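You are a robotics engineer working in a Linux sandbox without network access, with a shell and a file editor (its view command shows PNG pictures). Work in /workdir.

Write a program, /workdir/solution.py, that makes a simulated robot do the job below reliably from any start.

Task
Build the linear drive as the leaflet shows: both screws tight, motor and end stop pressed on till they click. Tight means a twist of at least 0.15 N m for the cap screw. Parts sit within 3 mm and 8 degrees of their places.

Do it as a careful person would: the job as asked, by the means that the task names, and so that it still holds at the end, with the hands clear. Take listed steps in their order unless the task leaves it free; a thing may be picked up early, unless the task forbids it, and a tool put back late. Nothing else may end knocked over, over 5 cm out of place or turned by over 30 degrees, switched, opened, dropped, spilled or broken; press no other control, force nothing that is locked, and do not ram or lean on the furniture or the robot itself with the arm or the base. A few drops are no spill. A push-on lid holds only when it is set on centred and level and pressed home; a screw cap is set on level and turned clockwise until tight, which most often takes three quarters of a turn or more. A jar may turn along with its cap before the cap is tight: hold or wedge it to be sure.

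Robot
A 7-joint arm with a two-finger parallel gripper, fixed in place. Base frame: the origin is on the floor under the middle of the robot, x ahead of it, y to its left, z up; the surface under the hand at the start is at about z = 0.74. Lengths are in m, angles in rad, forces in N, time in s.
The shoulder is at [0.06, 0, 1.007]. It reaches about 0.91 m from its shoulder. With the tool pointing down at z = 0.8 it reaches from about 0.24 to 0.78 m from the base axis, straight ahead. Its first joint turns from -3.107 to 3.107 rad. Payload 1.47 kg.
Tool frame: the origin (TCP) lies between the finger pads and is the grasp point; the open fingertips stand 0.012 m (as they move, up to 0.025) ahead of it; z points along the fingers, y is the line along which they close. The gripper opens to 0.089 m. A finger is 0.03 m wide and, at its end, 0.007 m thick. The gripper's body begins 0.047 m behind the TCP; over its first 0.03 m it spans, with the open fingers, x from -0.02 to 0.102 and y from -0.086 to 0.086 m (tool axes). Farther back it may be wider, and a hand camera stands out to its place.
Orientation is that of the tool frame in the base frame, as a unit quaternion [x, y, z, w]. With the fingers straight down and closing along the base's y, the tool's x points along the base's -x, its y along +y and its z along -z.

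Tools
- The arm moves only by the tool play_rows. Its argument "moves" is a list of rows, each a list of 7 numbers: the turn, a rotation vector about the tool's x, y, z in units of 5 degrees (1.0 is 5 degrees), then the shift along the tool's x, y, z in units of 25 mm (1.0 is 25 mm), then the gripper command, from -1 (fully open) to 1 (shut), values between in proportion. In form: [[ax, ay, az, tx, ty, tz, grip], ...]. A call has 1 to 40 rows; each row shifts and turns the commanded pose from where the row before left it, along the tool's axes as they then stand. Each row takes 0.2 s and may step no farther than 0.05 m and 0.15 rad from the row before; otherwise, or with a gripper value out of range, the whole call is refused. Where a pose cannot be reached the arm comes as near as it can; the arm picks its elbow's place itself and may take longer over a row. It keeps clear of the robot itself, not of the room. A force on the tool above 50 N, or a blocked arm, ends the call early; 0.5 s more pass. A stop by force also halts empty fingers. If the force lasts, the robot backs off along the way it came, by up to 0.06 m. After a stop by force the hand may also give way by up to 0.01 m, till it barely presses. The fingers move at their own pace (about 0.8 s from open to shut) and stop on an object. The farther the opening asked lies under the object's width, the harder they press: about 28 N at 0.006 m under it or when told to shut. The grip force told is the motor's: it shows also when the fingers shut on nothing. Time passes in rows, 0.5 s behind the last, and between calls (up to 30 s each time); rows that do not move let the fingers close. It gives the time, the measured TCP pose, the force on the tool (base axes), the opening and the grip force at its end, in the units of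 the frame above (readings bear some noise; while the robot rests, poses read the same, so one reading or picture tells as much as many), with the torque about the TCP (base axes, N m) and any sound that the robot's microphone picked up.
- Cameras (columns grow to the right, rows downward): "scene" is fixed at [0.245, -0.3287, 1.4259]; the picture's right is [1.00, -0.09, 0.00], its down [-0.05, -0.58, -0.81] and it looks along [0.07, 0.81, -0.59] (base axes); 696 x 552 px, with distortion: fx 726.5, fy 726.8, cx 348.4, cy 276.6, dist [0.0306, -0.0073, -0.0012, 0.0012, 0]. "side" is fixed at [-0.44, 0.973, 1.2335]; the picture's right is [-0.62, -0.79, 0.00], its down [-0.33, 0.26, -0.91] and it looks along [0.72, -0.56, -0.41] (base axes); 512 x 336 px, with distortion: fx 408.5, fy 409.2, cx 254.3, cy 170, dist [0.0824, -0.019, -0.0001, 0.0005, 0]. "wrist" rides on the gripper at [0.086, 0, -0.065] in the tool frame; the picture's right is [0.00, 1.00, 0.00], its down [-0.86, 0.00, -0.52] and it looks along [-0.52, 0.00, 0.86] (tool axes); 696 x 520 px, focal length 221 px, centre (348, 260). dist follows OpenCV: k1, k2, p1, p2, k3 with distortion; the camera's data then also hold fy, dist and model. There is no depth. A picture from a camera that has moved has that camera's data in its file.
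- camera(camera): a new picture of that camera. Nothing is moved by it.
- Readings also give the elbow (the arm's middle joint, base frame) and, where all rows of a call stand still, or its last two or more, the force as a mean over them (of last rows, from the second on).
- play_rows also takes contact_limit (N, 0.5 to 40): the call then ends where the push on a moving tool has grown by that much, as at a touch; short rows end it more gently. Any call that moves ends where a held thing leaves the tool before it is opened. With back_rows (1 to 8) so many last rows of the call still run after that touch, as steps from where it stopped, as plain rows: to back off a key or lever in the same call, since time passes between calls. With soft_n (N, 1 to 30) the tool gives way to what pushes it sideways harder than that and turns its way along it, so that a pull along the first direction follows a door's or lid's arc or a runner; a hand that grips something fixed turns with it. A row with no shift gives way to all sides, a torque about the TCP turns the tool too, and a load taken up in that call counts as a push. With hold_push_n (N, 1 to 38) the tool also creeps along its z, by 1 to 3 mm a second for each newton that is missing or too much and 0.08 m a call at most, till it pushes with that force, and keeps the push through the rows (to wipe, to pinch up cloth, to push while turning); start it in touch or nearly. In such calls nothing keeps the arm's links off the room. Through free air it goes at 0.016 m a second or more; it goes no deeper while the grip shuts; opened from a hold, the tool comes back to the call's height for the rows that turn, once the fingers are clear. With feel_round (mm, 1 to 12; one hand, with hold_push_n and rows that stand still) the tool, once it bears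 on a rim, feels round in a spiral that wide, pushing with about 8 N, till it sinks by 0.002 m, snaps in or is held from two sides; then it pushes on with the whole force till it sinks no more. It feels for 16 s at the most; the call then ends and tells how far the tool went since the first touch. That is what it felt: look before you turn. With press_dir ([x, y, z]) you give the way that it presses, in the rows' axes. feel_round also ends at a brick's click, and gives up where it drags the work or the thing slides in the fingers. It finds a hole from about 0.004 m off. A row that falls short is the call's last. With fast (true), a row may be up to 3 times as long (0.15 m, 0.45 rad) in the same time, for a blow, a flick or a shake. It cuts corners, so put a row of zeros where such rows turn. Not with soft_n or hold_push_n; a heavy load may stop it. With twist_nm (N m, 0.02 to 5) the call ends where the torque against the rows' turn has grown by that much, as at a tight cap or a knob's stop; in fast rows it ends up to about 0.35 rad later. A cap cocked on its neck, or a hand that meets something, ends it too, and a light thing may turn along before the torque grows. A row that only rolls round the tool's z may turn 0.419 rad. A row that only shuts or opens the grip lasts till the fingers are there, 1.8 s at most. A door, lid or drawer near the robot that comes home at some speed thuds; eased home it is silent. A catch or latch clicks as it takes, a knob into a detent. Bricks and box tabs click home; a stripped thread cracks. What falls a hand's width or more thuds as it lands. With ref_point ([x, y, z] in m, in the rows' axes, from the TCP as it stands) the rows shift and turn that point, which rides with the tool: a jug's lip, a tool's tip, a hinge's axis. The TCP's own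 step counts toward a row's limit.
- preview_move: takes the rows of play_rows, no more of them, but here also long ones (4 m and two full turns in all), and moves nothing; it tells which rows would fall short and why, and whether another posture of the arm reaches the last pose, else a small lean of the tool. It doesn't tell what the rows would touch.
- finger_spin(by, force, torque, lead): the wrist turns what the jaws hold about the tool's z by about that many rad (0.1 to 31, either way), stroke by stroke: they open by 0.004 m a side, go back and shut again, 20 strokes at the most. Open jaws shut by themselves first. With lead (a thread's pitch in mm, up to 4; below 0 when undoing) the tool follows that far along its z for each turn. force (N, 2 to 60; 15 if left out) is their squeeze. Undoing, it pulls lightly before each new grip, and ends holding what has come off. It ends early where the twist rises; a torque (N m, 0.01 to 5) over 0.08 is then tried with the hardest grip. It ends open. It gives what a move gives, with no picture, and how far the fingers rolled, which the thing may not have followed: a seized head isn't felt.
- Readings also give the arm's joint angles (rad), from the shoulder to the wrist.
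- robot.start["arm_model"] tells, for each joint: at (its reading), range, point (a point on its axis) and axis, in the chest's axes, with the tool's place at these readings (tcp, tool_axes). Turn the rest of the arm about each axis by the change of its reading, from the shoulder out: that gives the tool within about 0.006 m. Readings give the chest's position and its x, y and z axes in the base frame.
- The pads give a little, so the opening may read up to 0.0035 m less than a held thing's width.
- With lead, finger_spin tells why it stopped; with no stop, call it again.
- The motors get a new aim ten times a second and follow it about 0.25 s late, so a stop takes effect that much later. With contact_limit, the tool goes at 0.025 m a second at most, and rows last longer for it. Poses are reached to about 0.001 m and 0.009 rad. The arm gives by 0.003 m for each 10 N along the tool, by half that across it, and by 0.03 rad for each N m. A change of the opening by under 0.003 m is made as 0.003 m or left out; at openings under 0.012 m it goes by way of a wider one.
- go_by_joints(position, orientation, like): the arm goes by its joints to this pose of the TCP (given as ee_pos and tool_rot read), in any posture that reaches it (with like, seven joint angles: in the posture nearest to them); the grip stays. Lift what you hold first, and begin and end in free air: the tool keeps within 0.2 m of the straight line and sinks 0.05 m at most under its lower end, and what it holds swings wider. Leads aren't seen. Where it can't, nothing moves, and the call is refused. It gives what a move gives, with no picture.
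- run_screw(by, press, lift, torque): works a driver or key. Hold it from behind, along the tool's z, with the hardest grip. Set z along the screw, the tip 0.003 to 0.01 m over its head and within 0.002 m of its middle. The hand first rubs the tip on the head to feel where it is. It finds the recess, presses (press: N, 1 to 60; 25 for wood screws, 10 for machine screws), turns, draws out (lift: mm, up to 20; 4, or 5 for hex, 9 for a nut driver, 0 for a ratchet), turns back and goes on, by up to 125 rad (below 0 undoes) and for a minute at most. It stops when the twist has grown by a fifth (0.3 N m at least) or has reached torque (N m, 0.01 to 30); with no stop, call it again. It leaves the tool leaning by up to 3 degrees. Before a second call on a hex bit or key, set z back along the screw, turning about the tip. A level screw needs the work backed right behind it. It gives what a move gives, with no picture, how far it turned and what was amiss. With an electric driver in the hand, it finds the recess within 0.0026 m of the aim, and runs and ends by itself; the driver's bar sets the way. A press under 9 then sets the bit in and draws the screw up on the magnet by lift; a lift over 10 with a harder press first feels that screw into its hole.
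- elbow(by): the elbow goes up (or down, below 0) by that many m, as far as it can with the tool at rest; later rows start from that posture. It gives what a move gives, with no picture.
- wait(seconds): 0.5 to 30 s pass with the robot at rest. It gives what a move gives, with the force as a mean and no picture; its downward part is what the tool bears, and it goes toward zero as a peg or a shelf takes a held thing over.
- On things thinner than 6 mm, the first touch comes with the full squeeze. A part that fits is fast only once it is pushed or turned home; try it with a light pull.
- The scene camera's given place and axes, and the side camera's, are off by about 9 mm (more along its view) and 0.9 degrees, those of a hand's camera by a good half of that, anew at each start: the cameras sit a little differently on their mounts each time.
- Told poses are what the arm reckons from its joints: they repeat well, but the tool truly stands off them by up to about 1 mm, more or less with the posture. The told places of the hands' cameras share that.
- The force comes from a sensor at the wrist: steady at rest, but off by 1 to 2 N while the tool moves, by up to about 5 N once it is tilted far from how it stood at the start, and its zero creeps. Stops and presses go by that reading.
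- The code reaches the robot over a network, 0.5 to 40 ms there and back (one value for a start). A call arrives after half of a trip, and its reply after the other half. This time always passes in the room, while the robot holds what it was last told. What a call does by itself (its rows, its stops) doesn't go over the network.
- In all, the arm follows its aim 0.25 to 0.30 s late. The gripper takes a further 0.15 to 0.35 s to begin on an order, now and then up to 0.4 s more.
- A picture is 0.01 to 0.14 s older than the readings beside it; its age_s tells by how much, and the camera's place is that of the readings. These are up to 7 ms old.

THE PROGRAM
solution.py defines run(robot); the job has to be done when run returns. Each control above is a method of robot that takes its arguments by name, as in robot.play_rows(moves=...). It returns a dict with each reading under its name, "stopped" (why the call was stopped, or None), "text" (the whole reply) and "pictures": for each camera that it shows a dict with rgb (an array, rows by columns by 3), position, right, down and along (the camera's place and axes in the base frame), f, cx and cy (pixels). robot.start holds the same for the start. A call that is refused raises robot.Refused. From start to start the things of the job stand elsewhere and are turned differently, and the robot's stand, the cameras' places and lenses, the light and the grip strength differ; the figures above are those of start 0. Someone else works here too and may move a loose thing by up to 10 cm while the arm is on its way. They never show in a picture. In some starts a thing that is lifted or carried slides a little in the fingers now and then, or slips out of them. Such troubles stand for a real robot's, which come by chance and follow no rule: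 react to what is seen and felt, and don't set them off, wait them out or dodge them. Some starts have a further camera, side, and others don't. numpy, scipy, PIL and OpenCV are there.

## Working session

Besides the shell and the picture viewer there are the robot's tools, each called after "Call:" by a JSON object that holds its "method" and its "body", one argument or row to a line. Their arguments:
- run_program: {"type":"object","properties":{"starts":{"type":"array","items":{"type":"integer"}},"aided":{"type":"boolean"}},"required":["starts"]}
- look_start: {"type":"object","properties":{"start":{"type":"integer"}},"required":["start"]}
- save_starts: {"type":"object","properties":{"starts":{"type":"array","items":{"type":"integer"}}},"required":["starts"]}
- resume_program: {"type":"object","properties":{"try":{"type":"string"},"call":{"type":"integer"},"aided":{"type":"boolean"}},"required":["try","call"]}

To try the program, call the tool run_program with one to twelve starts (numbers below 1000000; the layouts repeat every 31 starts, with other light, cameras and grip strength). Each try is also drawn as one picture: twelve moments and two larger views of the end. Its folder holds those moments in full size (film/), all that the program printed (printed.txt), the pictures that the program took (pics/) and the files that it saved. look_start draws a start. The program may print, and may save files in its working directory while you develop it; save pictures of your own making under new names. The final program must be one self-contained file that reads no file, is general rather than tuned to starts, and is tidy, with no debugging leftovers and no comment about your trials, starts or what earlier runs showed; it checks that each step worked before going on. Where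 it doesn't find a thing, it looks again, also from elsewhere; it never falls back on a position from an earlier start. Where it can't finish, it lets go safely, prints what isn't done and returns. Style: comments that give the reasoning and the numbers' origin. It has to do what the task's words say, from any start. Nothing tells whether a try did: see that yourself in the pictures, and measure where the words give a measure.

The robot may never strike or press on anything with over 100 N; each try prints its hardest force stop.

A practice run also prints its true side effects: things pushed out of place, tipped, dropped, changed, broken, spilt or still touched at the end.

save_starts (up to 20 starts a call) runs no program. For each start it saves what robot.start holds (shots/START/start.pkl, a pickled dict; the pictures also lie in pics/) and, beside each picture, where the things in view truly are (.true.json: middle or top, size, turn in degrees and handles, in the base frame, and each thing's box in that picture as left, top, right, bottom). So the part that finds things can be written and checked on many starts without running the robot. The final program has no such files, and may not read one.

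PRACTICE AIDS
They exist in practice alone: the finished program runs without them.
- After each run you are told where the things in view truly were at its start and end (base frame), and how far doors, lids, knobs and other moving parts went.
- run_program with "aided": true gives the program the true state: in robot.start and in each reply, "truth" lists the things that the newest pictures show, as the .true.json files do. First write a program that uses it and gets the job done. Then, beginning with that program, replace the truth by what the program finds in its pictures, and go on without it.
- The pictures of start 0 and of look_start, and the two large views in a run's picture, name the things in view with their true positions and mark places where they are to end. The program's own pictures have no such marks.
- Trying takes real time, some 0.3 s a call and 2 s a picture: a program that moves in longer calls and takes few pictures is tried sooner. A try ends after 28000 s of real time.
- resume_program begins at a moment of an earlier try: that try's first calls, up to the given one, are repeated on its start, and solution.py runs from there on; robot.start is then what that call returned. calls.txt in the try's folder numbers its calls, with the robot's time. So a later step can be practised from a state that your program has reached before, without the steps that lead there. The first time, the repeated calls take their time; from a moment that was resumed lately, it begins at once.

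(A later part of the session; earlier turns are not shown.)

```bash
cd /workdir; cat src/e_bench.py
```

```text
# ---------------------------------------------------------------- ways to hold a part

YAWS = np.arange(0, 360, 15)
PAD = 15.5                          # half the width of a finger pad, mm
SLACK = 10 * MM                     # how much wider than a part the fingers stand while they come and go
# Tool poses in a part's frame that hold it across that width, and how much each is disliked.
Grips = collections.namedtuple("Grips", "width tools dislike")
# One of them with the fingers' opening, the number of the place to go to, and the joint angles at both ends.
Way = collections.namedtuple("Way", "cost width opening tool place take put")


def grips(width, height, leans, yaws=YAWS, x=0.0, ahead=None, bite=4.0, dislike=0.0):
    """Grips on an upright part (mm, degrees), for all these yaws and leans; the first lean is the best liked.

    The pads' lowest corner stands height over the part's foot, and ahead mm from the upright line through x; unless
    told, so far that this line enters the pads bite mm higher up.
    """
    yaw, lean = grid(yaws, leans).T * DEG
    side = np.where(lean > 0, -1, 1)
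    ahead = np.minimum(PAD, bite / np.tan(abs(lean) + 1e-6)) if ahead is None else ahead
    turned = tool_pose((0, 0, 0), yaw, lean)
    corner = turned[:, :3, 0] * PAD * side[:, None] + turned[:, :3, 2] * fingertip(width * MM) / MM
    tools = shifted(turned, ([x, 0, height] + (side * ahead)[:, None] * heading(yaw) - corner) * MM)
    return Grips(width * MM, tools, dislike + 0.6 * abs(lean - lean[0]))


class Pinch:
    """Where a part can be held, however it lies: across that width, on a line at x from height low to high (mm).

    The pads stay between the heights of window, which keeps them off wider parts of it.
    """

    def __init__(self, width, low, high, window=(-np.inf, np.inf), yaws=YAWS, x=0.0):
        self.width, self.window, self.yaws = width * MM, np.array(window) * MM, yaws
        self.line = np.linspace((x, 0, low), (x, 0, high), int(high - low) + 1) * MM

    def grips(self, thing, goal):
        """For each turn of the hand that suits the thing now and at its goal: the grip with the longest contact,
        and for tight spots those at either edge of the pads."""
        now = thing.pose
        tip, half = fingertip(self.width), (self.width + SLACK) / 2 + 7 * MM
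        corners = grid([-PAD * MM, PAD * MM], [-half, half], [tip - 0.03, tip])
        spots = grid(np.arange(-24, 25) * MM, [0], tip + np.arange(-24, 9) * MM)     # of the line's middle
        tools, dislikes = [], []
        for turned in tool_pose((0, 0, 0), *grid(self.yaws, np.arange(-180, 180, 15)).T * DEG):
            tilts = np.pi - tilt_of(np.array([now, goal]) @ turned)
            if tilts.max() > 62 * DEG or abs((now @ turned)[2, 1]) > 0.45:
                continue
            tries = shifted(turned, self.line.mean(0) - spots @ turned[:3, :3].T)
            line, pads = apply(inv(tries), self.line), apply(tries, corners)
            contact = ((abs(line[..., 0]) < (PAD - 2) * MM) & (abs(line[..., 2] - tip + 0.017) < 0.016)).sum(1)
            free = (pads[..., 2].min(1) > self.window[0]) & (pads[..., 2].max(1) < self.window[1])
            for where in (now, goal):
                free &= apply(where, pads)[..., 2].min(1) > TABLE + MM
            worth = np.where(free & (contact >= 4), contact - 100 * norm(spots - [0, 0, tip - 0.012], axis=1), -np.inf)
            for pull in (0, -2, 2):
                best = np.argmax(worth + pull * spots[:, 0] / MM)
                if np.isfinite(worth[best]) and self.unhindered(thing, tries[best], goal):
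                    tools.append(tries[best])
                    dislikes.append(0.3 * (tilts ** 2).sum() + abs((now @ turned)[2, 1]) + 4 / contact[best] + abs(pull))
        return Grips(self.width, np.reshape(tools, (-1, 4, 4)), np.array(dislikes))

    def unhindered(self, thing, tool, goal):
        """Whether the hand gets past the part itself as it comes down on it, closes, and leaves it at its goal."""
        points = thing.shape.skin(thing.shape.width / 12)
        passing = [points - up * height for up in (thing.pose[2, :3], goal[2, :3]) for height in (0.01, 0.025, 0.045)]
        return all(distance([Thing("hand", tool, hand_shape(round(opening / MM)))], spots, MM).min() > 0
                   for opening, spots in ((self.width + 3 * MM, points), (self.width + SLACK, np.vstack(passing))))


# ---------------------------------------------------------------- getting about, looking and gripping

@functools.cache
def hand_points(opening):
    """Points on the hand, and the berth each needs: none at the fingertips, 5 mm from the knuckles on."""
    points = np.vstack([hand_shape(opening).skin(0.01), hand_shape(opening).rims[0]])
    return points, np.interp(points[:, 2] - fingertip(opening * MM), [-0.05, -0.012], [5 * MM, 0])


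class Bench:
    """What stands where, and how the hand gets about among it."""

    def __init__(self, robot):
        self.robot, self.arm = robot, Arm(robot)
        self.told_mount = self.mount = inv(self.arm.pose) @ camera_pose(robot.start["pictures"]["wrist"])
        self.things = [Thing("robot", pose([*self.arm.pivots[0][:2], TABLE]))]
        self.things[0].fixed = True
        self.floor = 0.95                           # till the bench has been seen: over the spindle's top
        self.top = None                             # the bench top's outline
        self.held = self.hold = self.likeness = None        # the thing in the hand, its pose there, and its look
        self.opening = OPEN                         # how far the fingers open to let go of it
        self.strayed = []                           # things that are not where they were believed to be

    def others(self, *these):
        return [thing for thing in self.things if thing not in these]

    @staticmethod
    def expect(stopped):
        if stopped:
            raise Trouble("the hand met something")

    # -- room for the hand

    def outline(self, opening=None):
        """Points on the hand and the berth each needs: empty at that opening, or as it is now, with what it holds."""
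        points, berth = hand_points(round(min(opening or self.arm.width, OPEN) / MM))
        if self.held and not opening:
            load = apply(self.hold, self.held.shape.skin(self.held.shape.size / 12))
            points, berth = np.vstack([points, load]), np.r_[berth, np.zeros(len(load))]
        return points, berth

    def clearance(self, tools, joints, opening=None, skip=()):
        """For a stack of tool poses, the room at the fingertips and the room round all else; below 0 it collides."""
        points, berth = self.outline(opening)
        things, points = self.others(*skip), apply(tools, points)
        room = distance(things, points.reshape(-1, 3), 0.025).reshape(len(tools), -1) - berth
        height = points[..., 2] - self.floor - berth
        room = np.minimum(room, np.where((berth > 0) | (opening is None), height, np.where(height > 0, 1, -1)))
        # The wrist and forearm, as balls of 6 cm radius from the flange to the elbow.
        pivots = self.arm.chain(joints)[1]
        balls = np.concatenate([apply(tools, [[0, 0, -0.2], [0, 0, -0.24]]),
                                np.linspace(pivots[:, 5], pivots[:, 3], 6, axis=1)], 1)
        links = np.minimum(distance([t for t in things if t.name != "robot"], balls.reshape(-1, 3), 0.1),
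                           balls[..., 2].ravel() - TABLE + 0.01).reshape(len(tools), -1).min(1) - 0.06
        return room[:, berth == 0].min(1), np.minimum(room[:, berth > 0].min(1), links)

    def rate(self, tools, opening, rise, skip=()):
        """What it costs to come down to each of these poses from rise above, and the joint angles there."""
        flat = tools.reshape(-1, 4, 4)
        _, first, back = np.unique(flat.round(4) + 0.0, axis=0, return_index=True, return_inverse=True)
        joints, cost = self.arm.solve(flat[first])
        heights = np.linspace(0, rise, int(rise / 0.03) + 2)
        for height in heights:
            alive = np.flatnonzero(np.isfinite(cost))
            for some in np.array_split(alive, len(alive) // 40 + 1) if len(alive) else ():
                raised = shifted(flat[first[some]], UP * height)
                angles, strain = self.arm.solve(raised, joints[some])
                room = np.array(self.clearance(raised, angles, opening, skip))
                crowding = (np.clip(1 - room / 0.012, 0, 1) ** 2).sum(0)
                sight = apply(raised, np.linspace(self.mount[:3, 3], (0.025, 0, 0), 12)).reshape(-1, 3)
                blind = (distance(self.others(*skip), sight, 0.01) < 6 * MM).reshape(len(some), -1).any(1)
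                cost[some] += np.where(room.min(0) > 0, (strain + crowding + blind) / len(heights), np.inf)
        back = back.reshape(tools.shape[:-2])
        return cost[back], joints[back]

    def lowest(self, tools):
        """How high the lowest point of the hand and its load is."""
        return apply(tools, self.outline()[0])[..., 2].min(-1)

    def routes(self, target):
        """Ways to a pose as chains of poses, the best first: up, across to a spot by the target, up, and over it.

        A load is kept low for as much of the way as can be, so that it comes to no harm if it slips.
        """
        arm, found = self.arm, []
        now, then = self.lowest(arm.pose), self.lowest(target)
        inward = -heading(arm.bearing(target[:3, 3]))
        asides = [np.zeros(3), 0.05 * inward, 0.12 * inward]
        if self.held:
            asides += [*0.08 * heading(YAWS[::2] * DEG), *0.14 * heading(YAWS[::2] * DEG)]
        for level in self.floor + np.array([0.025, 0.045, 0.07, 0.095, 0.125, 0.16, 0.21, 0.26]):
            for drawn in (0, 0.08):
                up = shifted(arm.pose, UP * max(level - now, 0) - drawn * heading(arm.bearing(arm.pose[:3, 3])))
                over = shifted(target, UP * max(level - then, 0))
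                for aside in asides:
                    via = shifted(target if aside.any() else over, aside + UP * (level - then) * aside.any())
                    chain = np.array([arm.pose, up, via, shifted(over, aside), over, target])
                    heights = chain[:, 2, 3] + np.repeat([now - arm.pose[2, 3], then - target[2, 3]], [2, 4])
                    risk = (heights[1:] + heights[:-1]) / 2 - TABLE + 0.03 if self.held else 1
                    found.append(((norm(np.diff(chain[:, :3, 3], axis=0), axis=1) * risk).sum() * (1 + 5 * drawn), chain))
        return [chain for _, chain in sorted(found, key=lambda pair: pair[0])]

    def hops(self, chain, joints):
        """Joint angles that take the hand across from the second pose of a chain to its third, and the room left."""
        arm = self.arm
        ends, cost = arm.solve(chain[1:], np.array([arm.joints] + [joints] * 4))
        if not np.isfinite(cost[1:]).all() or norm(arm.chain(ends[:1])[0][0] - chain[1]) > 2 * MM:
            return None, -1
        # The joints give the hand's turn on the way; its place follows an arc round the shoulder.
        count = int(abs((ends[1] - ends[0]) * [2, 1, 1, 1, 1, 1, 0.7]).max() / 0.8) + 1
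        seeds = np.linspace(ends[0], ends[1], count + 1)
        tools, places = arm.chain(seeds)[0], chain[1:3, :3, 3]
        bearing, reach, low = np.linspace(*np.c_[np.unwrap(arm.bearing(places)), norm(
            (places - arm.pivots[0])[:, :2], axis=1), self.lowest(chain[1:3])], count + 1).T
        tools[:, :2, 3] = (arm.pivots[0] + reach[:, None] * heading(bearing))[:, :2]
        stops, cost = arm.solve(shifted(tools, np.outer(low - self.lowest(tools), UP)), seeds)
        stops = np.where(np.isfinite(cost)[:, None] & (abs(stops - seeds).max(1, keepdims=True) < 0.7), stops, seeds)
        stops[[0, -1]] = ends[:2]
        swing = np.linspace(stops[:-1], stops[1:], 9, axis=1).reshape(-1, 7)
        room = np.min(self.clearance(arm.chain(swing)[0], swing))
        # The straight legs may be as tight as the places where the way begins and ends.
        for start, end, angles in ((chain[0], chain[1], ends[0]), (chain[5], chain[4], ends[4]),
                                   (chain[4], chain[3], ends[3]), (chain[3], chain[2], ends[2])):
            if room > 4 * MM and norm(end - start) > MM:
                leg = shifted(start, np.linspace(0, (end - start)[:3, 3], 10))
                tight = np.min(self.clearance(leg, np.tile(angles, (10, 1))), 0)
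                room = room if tight.min() > min(tight[0], 6 * MM) - 2 * MM else min(room, tight.min())
        return stops[1:], room

    def travel(self, target, joints):
        """Go to a pose and a posture like these joint angles, on the first route that leaves 12 mm of room."""
        arm, best = self.arm, (4 * MM, None, None)
        for chain in self.routes(target):
            stops, room = self.hops(chain, joints)
            best = max(best, (room, chain, stops), key=lambda route: route[0])
            if room > 0.012:
                break
        _, chain, stops = best
        if chain is None:
            raise Trouble("there is no free way for the hand")
        self.expect(arm.reach(chain[1]))
        for angles in stops:
            try:
                self.expect(arm.jump(angles))
            except self.robot.Refused:              # rows may still follow the same path
                for stop in arm.chain(np.linspace(arm.joints, angles, 5)[1:])[0]:
                    self.expect(arm.line(stop))
        arm.play([np.zeros(6)])
        for stop in chain[3:]:
            self.expect(arm.reach(stop))
        if norm(arm.pose - target) > 0.05 or norm((arm.pose - target)[:3, 3]) > 6 * MM:
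            raise Trouble("the arm has fallen short")

    # -- looking

    def shoot(self, picture=None):
        picture = picture or self.robot.camera(camera="wrist")["pictures"]["wrist"]
        # The camera's axes are told with one more digit than the tool's turn.
        tool = self.arm.pose = pose(self.arm.pose[:3, 3], turn_of(camera_pose(picture) @ inv(self.told_mount)))
        shot = Shot(picture, tool, self.mount, [Thing("hand", tool, hand_shape(round(self.arm.width / MM)))])
        for thing in self.others(*self.strayed):    # bare bench where a thing stood: someone has moved it
            if not thing.fixed and norm(thing.middle - shot.camera[:3, 3]) < 0.4:
                spots = apply(thing.pose, thing.shape.skin(thing.shape.width / 8, -MM))
                if (shot.look_up(spots) == 0).mean() > 0.6:
                    self.strayed.append(thing)
        return shot

    def lose(self, thing, why):
        if thing not in self.strayed:
            self.strayed.append(thing)
        raise Trouble(why)

    def views(self, point, reach, count, leans=(5, 30, -15), seen=(), skip=()):
        """Shots of a point from reach away, from directions that differ; the point lies clear of the fingers."""
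        yaw, lean = grid(YAWS, leans).T * DEG
        tools = tool_pose((0, 0, 0), yaw, lean)
        tools = shifted(tools, point - apply(tools, apply(self.mount, [[0, -0.2 * reach, reach]]))[:, 0])
        eyes = (tools @ self.mount)[:, :3, 3]
        sight = np.linspace(point, eyes, 24, axis=1)[:, 4:].reshape(-1, 3)
        cost, joints = self.rate(tools, self.arm.width + 0.02, 0.02)
        cost += 2 * (distance(self.others(*skip), sight, 0.01) < 5 * MM).reshape(len(tools), -1).any(1)
        shots = []
        while len(shots) < count and np.isfinite(cost).any():
            alike = sum(np.exp(-(norm(eyes - s.camera[:3, 3], axis=1) / (0.7 * reach)) ** 2) for s in [*seen, *shots])
            best = np.argmin(cost + 0.08 * abs(joints - self.arm.joints).max(1) + 1.5 * alike)
            cost[best] = np.inf
            with contextlib.suppress(Trouble):
                self.travel(tools[best], joints[best])
                shots.append(self.shoot())
        return shots

    # -- gripping

    def pick(self, thing, way):
        """Take a thing that way and lift it clear. It is measured anew on the way down."""
        arm, others = self.arm, self.others(thing)
        arm.grip(way.opening)
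        self.travel(shifted(thing.pose @ way.tool, UP * 0.05), way.take)
        seen = Thing(thing.name, thing.pose)
        share = settle(seen, [self.shoot()], others, 5 * MM)
        if self.strayed:
            raise Trouble(f"the {self.strayed[0].name} has been moved")
        if share > 0.45:
            thing.pose = seen.pose
        elif not thing.checked:
            self.lose(thing, f"the {thing.name} is not where it was")
        target, thing.checked = thing.pose @ way.tool, False
        self.expect(arm.home_in(shifted(target, UP * 0.045)))
        arm.line(target, 5 * MM, contact_limit=4)
        if arm.pose[2, 3] - target[2, 3] > 2 * MM:
            arm.rise(0.05)
            self.lose(thing, f"the fingers met something on their way to the {thing.name}")
        arm.grip(0)
        if not -4.5 * MM < arm.width - way.width < 3 * MM:      # the pads give by up to 3.5 mm
            arm.grip(way.opening)
            arm.rise(0.05)
            self.lose(thing, f"the fingers did not close on the {thing.name}")
        # The fingers have drawn the thing to their middle; the picture tells what is left of that.
        self.things.remove(thing)
        shot, hold = self.shoot(), inv(arm.pose) @ thing.pose
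        thing.pose = arm.pose @ shifted(hold, [0, -(hold @ way.tool)[1, 3], 0])
        across = pose(thing.middle, turn_of(arm.pose @ pose(turn=(0, 0, np.pi / 2))))
        fit(thing, [shot], others, free=(1, 0, 0, 0, 0, 0), pivot=across)
        self.held, self.hold, self.likeness = thing, inv(arm.pose) @ thing.pose, Likeness(shot, thing, others)
        self.opening, arm.laden = way.opening, arm.width
        points = apply(thing.pose, thing.shape.skin(thing.shape.width / 8))
        lift = next((h for h in np.arange(0.02, 0.2, 0.01) if distance(others, points + UP * h, 0.01).min() > 6 * MM), 0)
        self.expect(arm.rise(lift, 0.01))

    def check_hold(self):
        """Take a shot, and follow the held thing if it has slid."""
        shot = self.shoot()
        self.hold = self.likeness.follow(self.hold, shot)
        return shot

    def let_go(self):
        thing, self.held, self.arm.laden = self.held, None, 0.0
        thing.pose = self.arm.pose @ self.hold
        self.things.append(thing)
        self.arm.grip(self.opening)
        return thing
```

```bash
cd /workdir; cat src/f_work.py
```

```text
# ---------------------------------------------------------------- fetching parts, and mending mishaps

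# Where parts can be held to move them out of a tight spot or to set them upright again.
PINCHES = {
    "black bearing": [Pinch(35, 0, 11)],
    "gear": [Pinch(33.8, 12, 23, (12.5, np.inf)), Pinch(74, 0, 12)],
    "pinion": [Pinch(19.6, 12, 24, (12.5, np.inf)), Pinch(39, 0, 12)],
    "spindle": [Pinch(16, 74, 86, (62, np.inf)), Pinch(16, 110, 150, (62, np.inf))],    # its weight acts at 80
    "cover": [Pinch(51.4, 5, 15, (5.5, np.inf), x=SPINDLE_AXIS), Pinch(44.6, 5, 11, (5.5, np.inf), x=PINION_AXIS)],
    "screw": [Pinch(13, 13, 21)],
    "key": [Pinch(18, 89, 105, yaws=(0, 180)), Pinch(76, 92, 102, yaws=(90, 270)), Pinch(6.4, 55, 80, (45, 85))],
    "orange bearing": [Pinch(42, 0, 12)],
    "ring": [Pinch(46, 0, 10)],
    "half nut": [Pinch(30, 0, 24, yaws=(0, 180), x=1.5), Pinch(14.9, 0, 24, yaws=(90, 270), x=7.5)],
    "carriage": [Pinch(40, 0, 33), Pinch(40, 22, 33, (21.7, np.inf)), Pinch(55, 13, 21, yaws=(0, 180))],
    "motor": [Pinch(37.2, 32, 60, (25, np.inf))],
    "end stop": [Pinch(26, 0, 18)],
}
# Parts that would topple on the bench go into a socket: its stand, x, floor and depth in mm.
SOCKETS = {"spindle": ("spindle stand", 0, 5, 42), "key": ("key stand", 0, 4, 40), "motor": ("spindle stand", 70, 7.5, 16)}
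SQUAT = ("black bearing", "orange bearing", "ring", "gear", "pinion", "end stop")      # these drop flat from 30 degrees
# A round of pictures: the camera's place in the housing's frame, yaw from the arm's bearing, lean.
ROUND = [(-0.3, -0.15, 70, 15), (-0.3, 0.08, 0, 25), (-0.1, 0.1, 20, 25), (-0.1, -0.12, 110, 0), (0, -0.02, 0, 25),
         (0.1, -0.12, -110, 0), (0.1, 0.1, -20, 25), (0.3, 0.08, 0, 25), (0.3, -0.15, -70, 15), (0, -0.17, 0, 30)]
# What is tried when a part catches: two rings of offsets, and turns to either side.
NUDGES = [np.zeros(3)] + [r * MM * heading(a) for r, n in ((0.9, 5), (1.8, 7)) for a in np.arange(n) * 4 * np.pi / n + r]
TWISTS = [0, 1, -1, 2, -2, 3, -3, 4, -4, 5, 0.5, -0.5, 1.5]


class Seat:
    """Where a part may go: places in the frame of a base thing, and how it gets in, in mm, degrees and N.

    It comes down from rise over them, meets its mate at entry, and goes on with at most that push till it is short
    of them. A part with teeth or flats is turned in steps of twist if it catches. A threaded one passes the spindle.
    """

    def __init__(self, base, places, entry, rise=0, short=0, push=5, twist=0, threaded=False, play=4.5):
        self.base, self.places, self.push, self.twist, self.threaded = base, places, push, twist * DEG, threaded
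        self.play = play * MM                                   # how far off a seated part may seem to be
        self.entry, self.rise, self.short = entry * MM, max(rise, entry + 12) * MM, short * MM
        self.slack = max(2.7 * MM, self.entry / 4.5)            # how well feel tells the height of a seated part

    @property
    def goals(self):
        return self.base.pose @ self.places

    def holds(self, thing):
        """Whether a thing sits here."""
        off = inv(self.goals) @ thing.pose
        turned = abs(yaw_of(off)).min() if thing.shape.period > 1 else 0
        return (norm(off[0, :2, 3]) < self.play and abs(off[0, 2, 3]) < self.slack
                and max(tilt_of(off[0]), turned) < self.play / 0.04)


class Work(Bench):
    """Finds parts, takes them to their seats, and puts right what goes wrong on the way."""

    def __init__(self, robot):
        super().__init__(robot)
        self.housing = self.guide = None            # the guide is what the assembly's place is read from
        self.built = []
        self.hints = []                             # poses that the thing in the hand may drop into
        self.failed = []                            # tool poses of grips that led to nothing
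        self.moving = []                            # parts that were moved out of the way for the present one

    def the(self, name):
        return next(thing for thing in self.things if thing.name == name)

    def add(self, thing, fixed=False):
        thing.fixed = fixed
        self.things.append(thing)
        return thing

    def persist(self, attempt, count=12):
        """Call attempt till it gives something, each time with an empty hand and all things where they are known."""
        reason, self.failed = "nothing helped", []
        for _ in range(count):
            try:
                if self.arm.laden:
                    self.put_aside()
                elif self.held:                     # it has slipped, and the fingers may have shut on the spindle
                    self.strayed.insert(0, self.let_go())
                while self.strayed:
                    self.look_again(self.strayed[0])
                if result := attempt():
                    return result
            except Trouble as trouble:
                print(f"Trying again: {trouble}.")
                reason = trouble
        raise Stuck(reason)

    # -- finding parts

    def high_view(self, place, turn, lean):
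        """A shot from high over a place, or as near to it as the arm reaches; none if it can't."""
        bearing = self.arm.bearing(place)
        tool = tool_pose((0, 0, 1.0), bearing + turn * DEG, lean * DEG)
        places = place - np.outer(np.arange(12) * 0.02, heading(bearing))
        tools = shifted(tool, (places - apply(tool, self.mount[:3, 3])) * [1, 1, 0])
        cost, joints = self.rate(tools, self.arm.width + MM, 0)
        best = np.argmax(np.isfinite(cost))
        with contextlib.suppress(Trouble):
            if np.isfinite(cost[best]):
                self.travel(tools[best], joints[best])
                return [self.shoot()]
        return []

    def look_round(self, aside=0.0):
        """Shots of the whole bench, from its nearer end on; aside shifts them all toward the robot and outward."""
        ends = [apply(self.housing.pose, (x, y, 0)) for x, y, *_ in (ROUND[0], ROUND[-2])]
        order = ROUND[::1 if np.argmin(norm(ends - self.arm.pose[:3, 3], axis=1)) == 0 else -1]
        return [shot for x, y, turn, lean in order
                for shot in self.high_view(apply(self.housing.pose, (x * (1 + 5 * aside), y - aside, 0)), turn, lean)]

    def look_closely(self, guess):
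        """The thing at about the place of this guess, however it lies; none if near shots don't show it there."""
        size = guess.shape.size
        self.add(guess, True)                       # to keep the hand off it
        shots = self.views(guess.middle, max(0.16, 1.25 * size), 3, (-20, 0, 20), skip=[guess])
        self.things.remove(guess)
        if shots:
            search = Search(guess.name, shots, self.things, guess.middle, max(0.015, size / 3), self.top)
            score, found = search.closely(guess.pose)
            found.checked = True
            self.socket(found)
            return found if score > SURE - (0.25 if guess.name == "spindle" else 0.05) else None    # a thread blurs

    def socket(self, thing):
        """If a thing's top is over its socket, it leans there about its foot, which pictures hardly show."""
        for seat in self.resting_places(thing) if thing.name in SOCKETS else ():
            foot, length = seat.goals[0, :3, 3], UP * thing.shape.high[2]
            axis = apply(thing.pose, length) - foot
            if norm(axis - length) < 0.015:
                yaw = yaw_of(seat.base.pose) + wrap(yaw_of(thing.pose) - yaw_of(seat.base.pose), np.pi)
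                thing.pose = pose(foot, np.cross(UP, unit(axis))) @ upright((0, 0, 0), yaw)

    def seek(self, name, shots, centre, radius, tilts=(0, 90, 180)):
        """The thing in these shots, if they show it. All but sure matches on the bare bench get a closer look."""
        matches = Search(name, shots, self.things, centre, radius, self.top).roughly(stances(name, tilts))
        matches.sort(key=lambda match: 0.2 * (norm((match[1].middle - centre)[:2]) / radius) ** 2 - match[0])
        for score, guess in matches[:3]:
            if score > SURE and guess.upright and guess.bottom < TABLE + MM and 180 not in tilts:
                settle(guess, shots, self.things, 2 * MM, spin=guess.shape.size < 0.1)
                return guess
            if score > 0.6 and (found := self.look_closely(guess)):
                return found

    def look_again(self, thing):
        """Find a thing that has been moved or has fallen: where it may have dropped in, near by, then all round."""
        arm, last, name = self.arm, np.r_[thing.middle[:2], TABLE + 0.02], thing.name
        self.strayed.remove(thing)
        self.things.remove(thing)
        arm.rise(max(TABLE + thing.shape.size + 0.04 - arm.pose[2, 3], 0.03), 0.01, contact_limit=10)
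        hints = [hint for hint in self.hints if norm((apply(hint, thing.shape.middle) - last)[:2]) < 0.03]
        reach = 0.22 + 0.6 * thing.shape.size
        below = [Search(name, [], self.things, last, 0).rested(np.eye(4), last[None] + by)[0]
                 for by in (0, *0.035 * heading(np.arange(4) * np.pi / 2))]
        tries = [*[functools.partial(self.look_closely, Thing(name, hint)) for hint in hints],
                 lambda: self.seek(name, self.views(last, reach, 2, (25, 5)), last, 0.2),
                 lambda: self.look_closely(Thing(name, below[0])),      # white on metal, say, shows only by its edges
                 lambda: self.seek(name, self.look_round(), last, 0.6),
                 *[functools.partial(self.look_closely, Thing(name, where)) for where in below[1:]],
                 lambda: self.seek(name, self.look_round(0.06), last, 0.9)]
        found = next(filter(None, (look() for look in tries)), None)
        if not found:
            raise Stuck(f"the {name} is nowhere to be seen")
        thing.pose, thing.checked, self.hints = found.pose, True, []
        self.things.append(thing)

    def align(self, shots):
        """The housing has a millimetre of play in its nest: follow it, and with it all that is built in."""
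        seen = Thing(self.guide.name, self.guide.pose)
        others = self.others(self.guide) + ([Thing(self.held.name, self.arm.pose @ self.hold)] if self.held else [])
        share, count = fit(seen, shots, others, 1.5 * MM)
        change = seen.pose @ inv(self.guide.pose)
        if share > 0.5 and count > 100 and norm(seen.middle - self.guide.middle) < 2.5 * MM:
            for thing in self.built:
                thing.pose = change @ thing.pose

    # -- planning

    def plan(self, thing, choices, seat, then=0.0):
        """The cheapest way to take a thing to a seat with one of these Grips, or None; then adds to each place's cost."""
        best, goals = None, shifted(seat.goals, UP * seat.short)
        for (slack, dislike), grip in itertools.product([(SLACK, 0), (SLACK / 2, 1.5)], choices):
            if len(grip.tools) and not (best and best.cost < 2 + dislike):
                tools, opening = thing.pose @ grip.tools, grip.width + slack
                take, take_joints = self.rate(tools, opening, 0.05, [thing])
                take += dislike + grip.dislike + sum(norm(tools - failed, axis=(1, 2)) < 0.6 for failed in self.failed)
                ways = [way for way in np.argsort(take)[:40] if np.isfinite(take[way])]
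                if ways:
                    put, put_joints = self.rate(goals[:, None] @ grip.tools[ways], opening, seat.rise, [thing])
                    cost = put + take[ways] + np.c_[then] + 0.08 * abs(put_joints - take_joints[ways]).max(2)
                    place, i = np.unravel_index(np.argmin(cost), cost.shape)
                    if cost[place, i] < (best.cost if best else np.inf):
                        best = Way(cost[place, i], grip.width, opening, grip.tools[ways[i]], place,
                                   take_joints[ways[i]], put_joints[place, i])
        return best

    def resting_places(self, thing, tilt=0.0):
        """Seats to leave a thing at, so tilted: its socket, or else spots with room round them, well within reach."""
        if thing.name in SOCKETS and not tilt:
            stand, x, floor, depth = SOCKETS[thing.name]
            yaws = YAWS[:1] if thing.name == "key" else YAWS
            return [Seat(self.the(stand), upright(np.array([x, 0, floor]) * MM, yaws * DEG), depth, play=10)]
        spots = apply(self.housing.pose, grid(np.arange(-0.44, 0.45, 0.02), np.arange(-0.24, 0.17, 0.02), [0]))
        reach = norm((spots - self.arm.pivots[0])[:, :2], axis=1)
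        room = distance(self.others(thing), spots + UP * 3 * MM, 0.2) - thing.shape.size / 2
        worth = (np.minimum(room, 0.07) - 0.3 * abs(reach - 0.5) - 0.03 * norm(spots - thing.middle, axis=1)
                 + np.minimum(inside(self.top, spots), 0.12))
        chosen = []
        for i in np.argsort(-worth):
            if room[i] > 0.015 and len(chosen) < 6 and all(norm(spots[i] - other) > 0.06 for other in chosen):
                chosen.append(spots[i])
        axis = unit(np.cross(thing.pose[:3, 2], UP) + 1e-3 * thing.pose[:3, 1])     # its high side stays high
        stance = Thing(thing.name, pose(turn=axis * (tilt_of(thing.pose) - tilt)) @ pose(turn=turn_of(thing.pose)))
        places = upright((0, 0, 0), YAWS * DEG) @ shifted(stance.pose, -np.r_[stance.middle[:2], stance.bottom])
        return [Seat(Thing("nest", pose(spot)), places, 20) for spot in chosen]

    def shift(self, thing, wanted=()):
        """Set a thing down elsewhere, upright or nearer to that, and so that one of the wanted Grips can take it."""
        tilt = tilt_of(thing.pose)
        if thing.shape.period < 1 and tilt > 6 * DEG:           # of a round thing, call the high side x
            thing.pose = thing.pose @ upright((0, 0, 0), np.arctan2(thing.pose[2, 1], thing.pose[2, 0]))
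        leans = {0.0: True, 30 * DEG: thing.name in SQUAT and tilt > 45 * DEG, 90 * DEG: tilt > 115 * DEG}
        leans.setdefault(min(tilt, 100 * DEG), tilt > 6 * DEG)  # at least into the open, as it lies
        for lean in filter(leans.get, leans):
            seats = self.resting_places(thing, lean)
            choices = [pinch.grips(thing, seats[0].goals[0]) for pinch in PINCHES[thing.name]] if seats else []
            for seat in seats:
                then = np.min([(self.rate(seat.goals[:, None] @ grip.tools, grip.width + SLACK, 0.05, [thing])[0]
                                + grip.dislike).min(1) for grip in wanted], 0) if wanted and not lean else 0.0
                if way := self.plan(thing, choices, seat, then):
                    self.fetch(thing, way, seat)
                    self.place(way, seat)
                    if tilt > 6 * DEG:              # it may have toppled or rolled
                        self.strayed.append(thing)
                    return
        self.clear_way(thing, [Grips(grip.width, thing.pose @ grip.tools, 0) for grip in choices], 0.05)

    def clear_way(self, thing, choices, rise):
        """Move a loose part aside that keeps the hand from all of these poses; they are Grips in the base frame."""
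        loose = [t for t in self.others(thing) if not t.fixed and t.name not in ("key", "spindle")]
        for width, tools, _ in choices:
            cost = self.rate(tools, width + SLACK, rise, [thing, *loose])[0] if len(tools) else [np.inf]
            for other in loose if np.isfinite(cost).any() else ():
                rest = [t for t in loose if t is not other]
                if np.isinf(self.rate(tools[[np.argmin(cost)]], width + SLACK, rise, [thing, *rest])[0][0]):
                    if other not in self.moving:
                        self.moving.append(other)
                        return self.shift(other)
        self.lose(thing, f"the hand has no room for the {thing.name}")

    # -- moving parts

    def fetch(self, thing, way, seat):
        self.failed.append(thing.pose @ way.tool)
        self.hints = [thing.pose]
        self.pick(thing, way)
        self.hints.append(seat.goals[way.place])

    def place(self, way, seat, finish=None):
        """Take the held part to a seat and leave it there; gives the shots taken as the hand withdraws."""
        arm = self.arm
        self.travel(shifted(seat.goals[way.place] @ inv(self.hold), UP * seat.rise), way.put)
        shot = self.check_hold()
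        if seat.base is self.housing:
            self.align([shot])
        self.insert(seat, way.place)
        if finish:
            finish()
        self.let_go()
        shots = [self.shoot()]
        arm.rise(max(seat.rise, 0.04) + 0.01, 5 * MM, contact_limit=8)
        return shots + [self.shoot()]

    def put_aside(self):
        """Set the held part down as it is held."""
        for seat in self.resting_places(self.held):
            cost, joints = self.rate(seat.goals @ inv(self.hold), self.opening, seat.rise)
            if np.isfinite(cost).any():
                best = np.argmin(cost + 0.08 * abs(joints - self.arm.joints).max(1))
                self.hints, thing = [seat.goals[best]], self.held
                self.place(Way(0, 0, 0, None, best, None, joints[best]), seat)
                self.strayed.append(thing)
                return
        raise Stuck(f"there is no room to set the {self.held.name} down")

    def insert(self, seat, place):
        """Lower the held part into a seat by feel. If it catches, it is lifted off and tried a little differently."""
        arm, goal, spindle = self.arm, seat.goals[place], self.the("spindle").pose if seat.threaded else np.eye(4)

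        def tool(height):
            # Till the upper bearing is in, the spindle leans about its foot.
            lean = spindle[:3, 2] * [1, 1, 0] * (goal[2, 3] + height - spindle[2, 3]) * (height > slow)
            turned = goal @ upright((0, 0, 0), TWISTS[twist] * seat.twist)
            return shifted(turned, UP * height + NUDGES[nudge] + lean) @ inv(self.hold)

        def height_now():
            return (arm.pose @ self.hold)[2, 3] - goal[2, 3]

        slow, end, nudge, twist = seat.entry + 4 * MM, seat.short - (1.5 * MM if seat.short else seat.slack), 0, 0
        while max(nudge, twist) < len(NUDGES):
            self.expect(arm.home_in(tool(height_now()), self.hold[:3, 3], contact_limit=12))
            if height_now() < slow + 2 * MM or not (arm.line(tool(slow), 5 * MM, contact_limit=4)
                                                    or arm.home_in(tool(slow), self.hold[:3, 3], contact_limit=6)):
                arm.rise(end - height_now(), 2 * MM, contact_limit=seat.push)
            if height_now() >= seat.short + seat.slack:
                self.check_hold()
            if height_now() < seat.short + seat.slack:
                return
            if seat.twist and height_now() < seat.entry - 6 * MM:       # it is in its bore, but the flats don't meet
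                twist += 1
            else:
                nudge += 1
                twist = nudge % 5 * (seat.entry < 0.02)
            self.expect(arm.rise(3 * MM))
        raise Trouble(f"the {self.held.name} won't go home")

    def inspect(self, thing, seat, shots):
        """Whether these shots show a part in its seat; if they don't, it is looked for."""
        self.align(shots)
        seen = Thing(thing.name, thing.pose)
        share, _ = fit(seen, shots, self.others(thing), 2 * MM, free=(1, 1, 1, 0, 0, thing.shape.period > 0))
        if share > 0.45 and seat.holds(seen) and thing not in self.strayed:
            return True
        self.strayed = [thing, *(other for other in self.strayed if other is not thing)]
        self.hints = [thing.pose]
        self.look_again(thing)
        return seat.holds(thing)

    def install(self, name, seat, choices, midway=None, finish=None):
        """Fetch a part with one of these Grips and leave it in a seat; midway and finish are done while it is held."""
        def attempt():
            loose = [t for t in self.things if t.name == name and not t.fixed]
            for thing in loose if not (midway or finish) else ():
                if seat.holds(thing):               # it has slipped right into place
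                    return thing
            ways = [self.plan(t, choices, seat) if tilt_of(t.pose) < 6 * DEG else None for t in loose]
            thing, way = min(zip(loose, ways), key=lambda pair: pair[1].cost if pair[1] else 99 + tilt_of(pair[0].pose))
            if not way:
                return self.prepare(thing, choices, seat)
            self.fetch(thing, way, seat)
            if midway:
                midway()
            shots = self.place(way, seat, finish)
            thing.pose = shifted(thing.pose, UP * (seat.goals[0, 2, 3] - thing.pose[2, 3]))
            return self.inspect(thing, seat, shots) and thing

        self.moving = []
        thing = self.persist(attempt)
        thing.pose, thing.fixed = seat.goals[np.argmin(abs(yaw_of(inv(seat.goals) @ thing.pose)))], True
        self.built += [thing] * (seat.base is self.housing)
        return thing

    def prepare(self, thing, choices, seat):
        """No grip suits both where a part is and its seat: make room at the seat, or move the part."""
        goals, wanted = shifted(seat.goals, UP * seat.short), []
        for grip in choices:
            cost = self.rate(goals[:, None] @ grip.tools, grip.width + SLACK, seat.rise, [thing])[0].min(0) + grip.dislike
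            if len(best := [way for way in np.argsort(cost)[:6] if np.isfinite(cost[way])]):
                wanted.append(Grips(grip.width, grip.tools[best], cost[best]))
        if wanted:
            self.shift(thing, wanted)
        else:
            self.clear_way(thing, [Grips(g.width, (goals[:, None] @ g.tools).reshape(-1, 4, 4), 0) for g in choices],
                           seat.rise)
```

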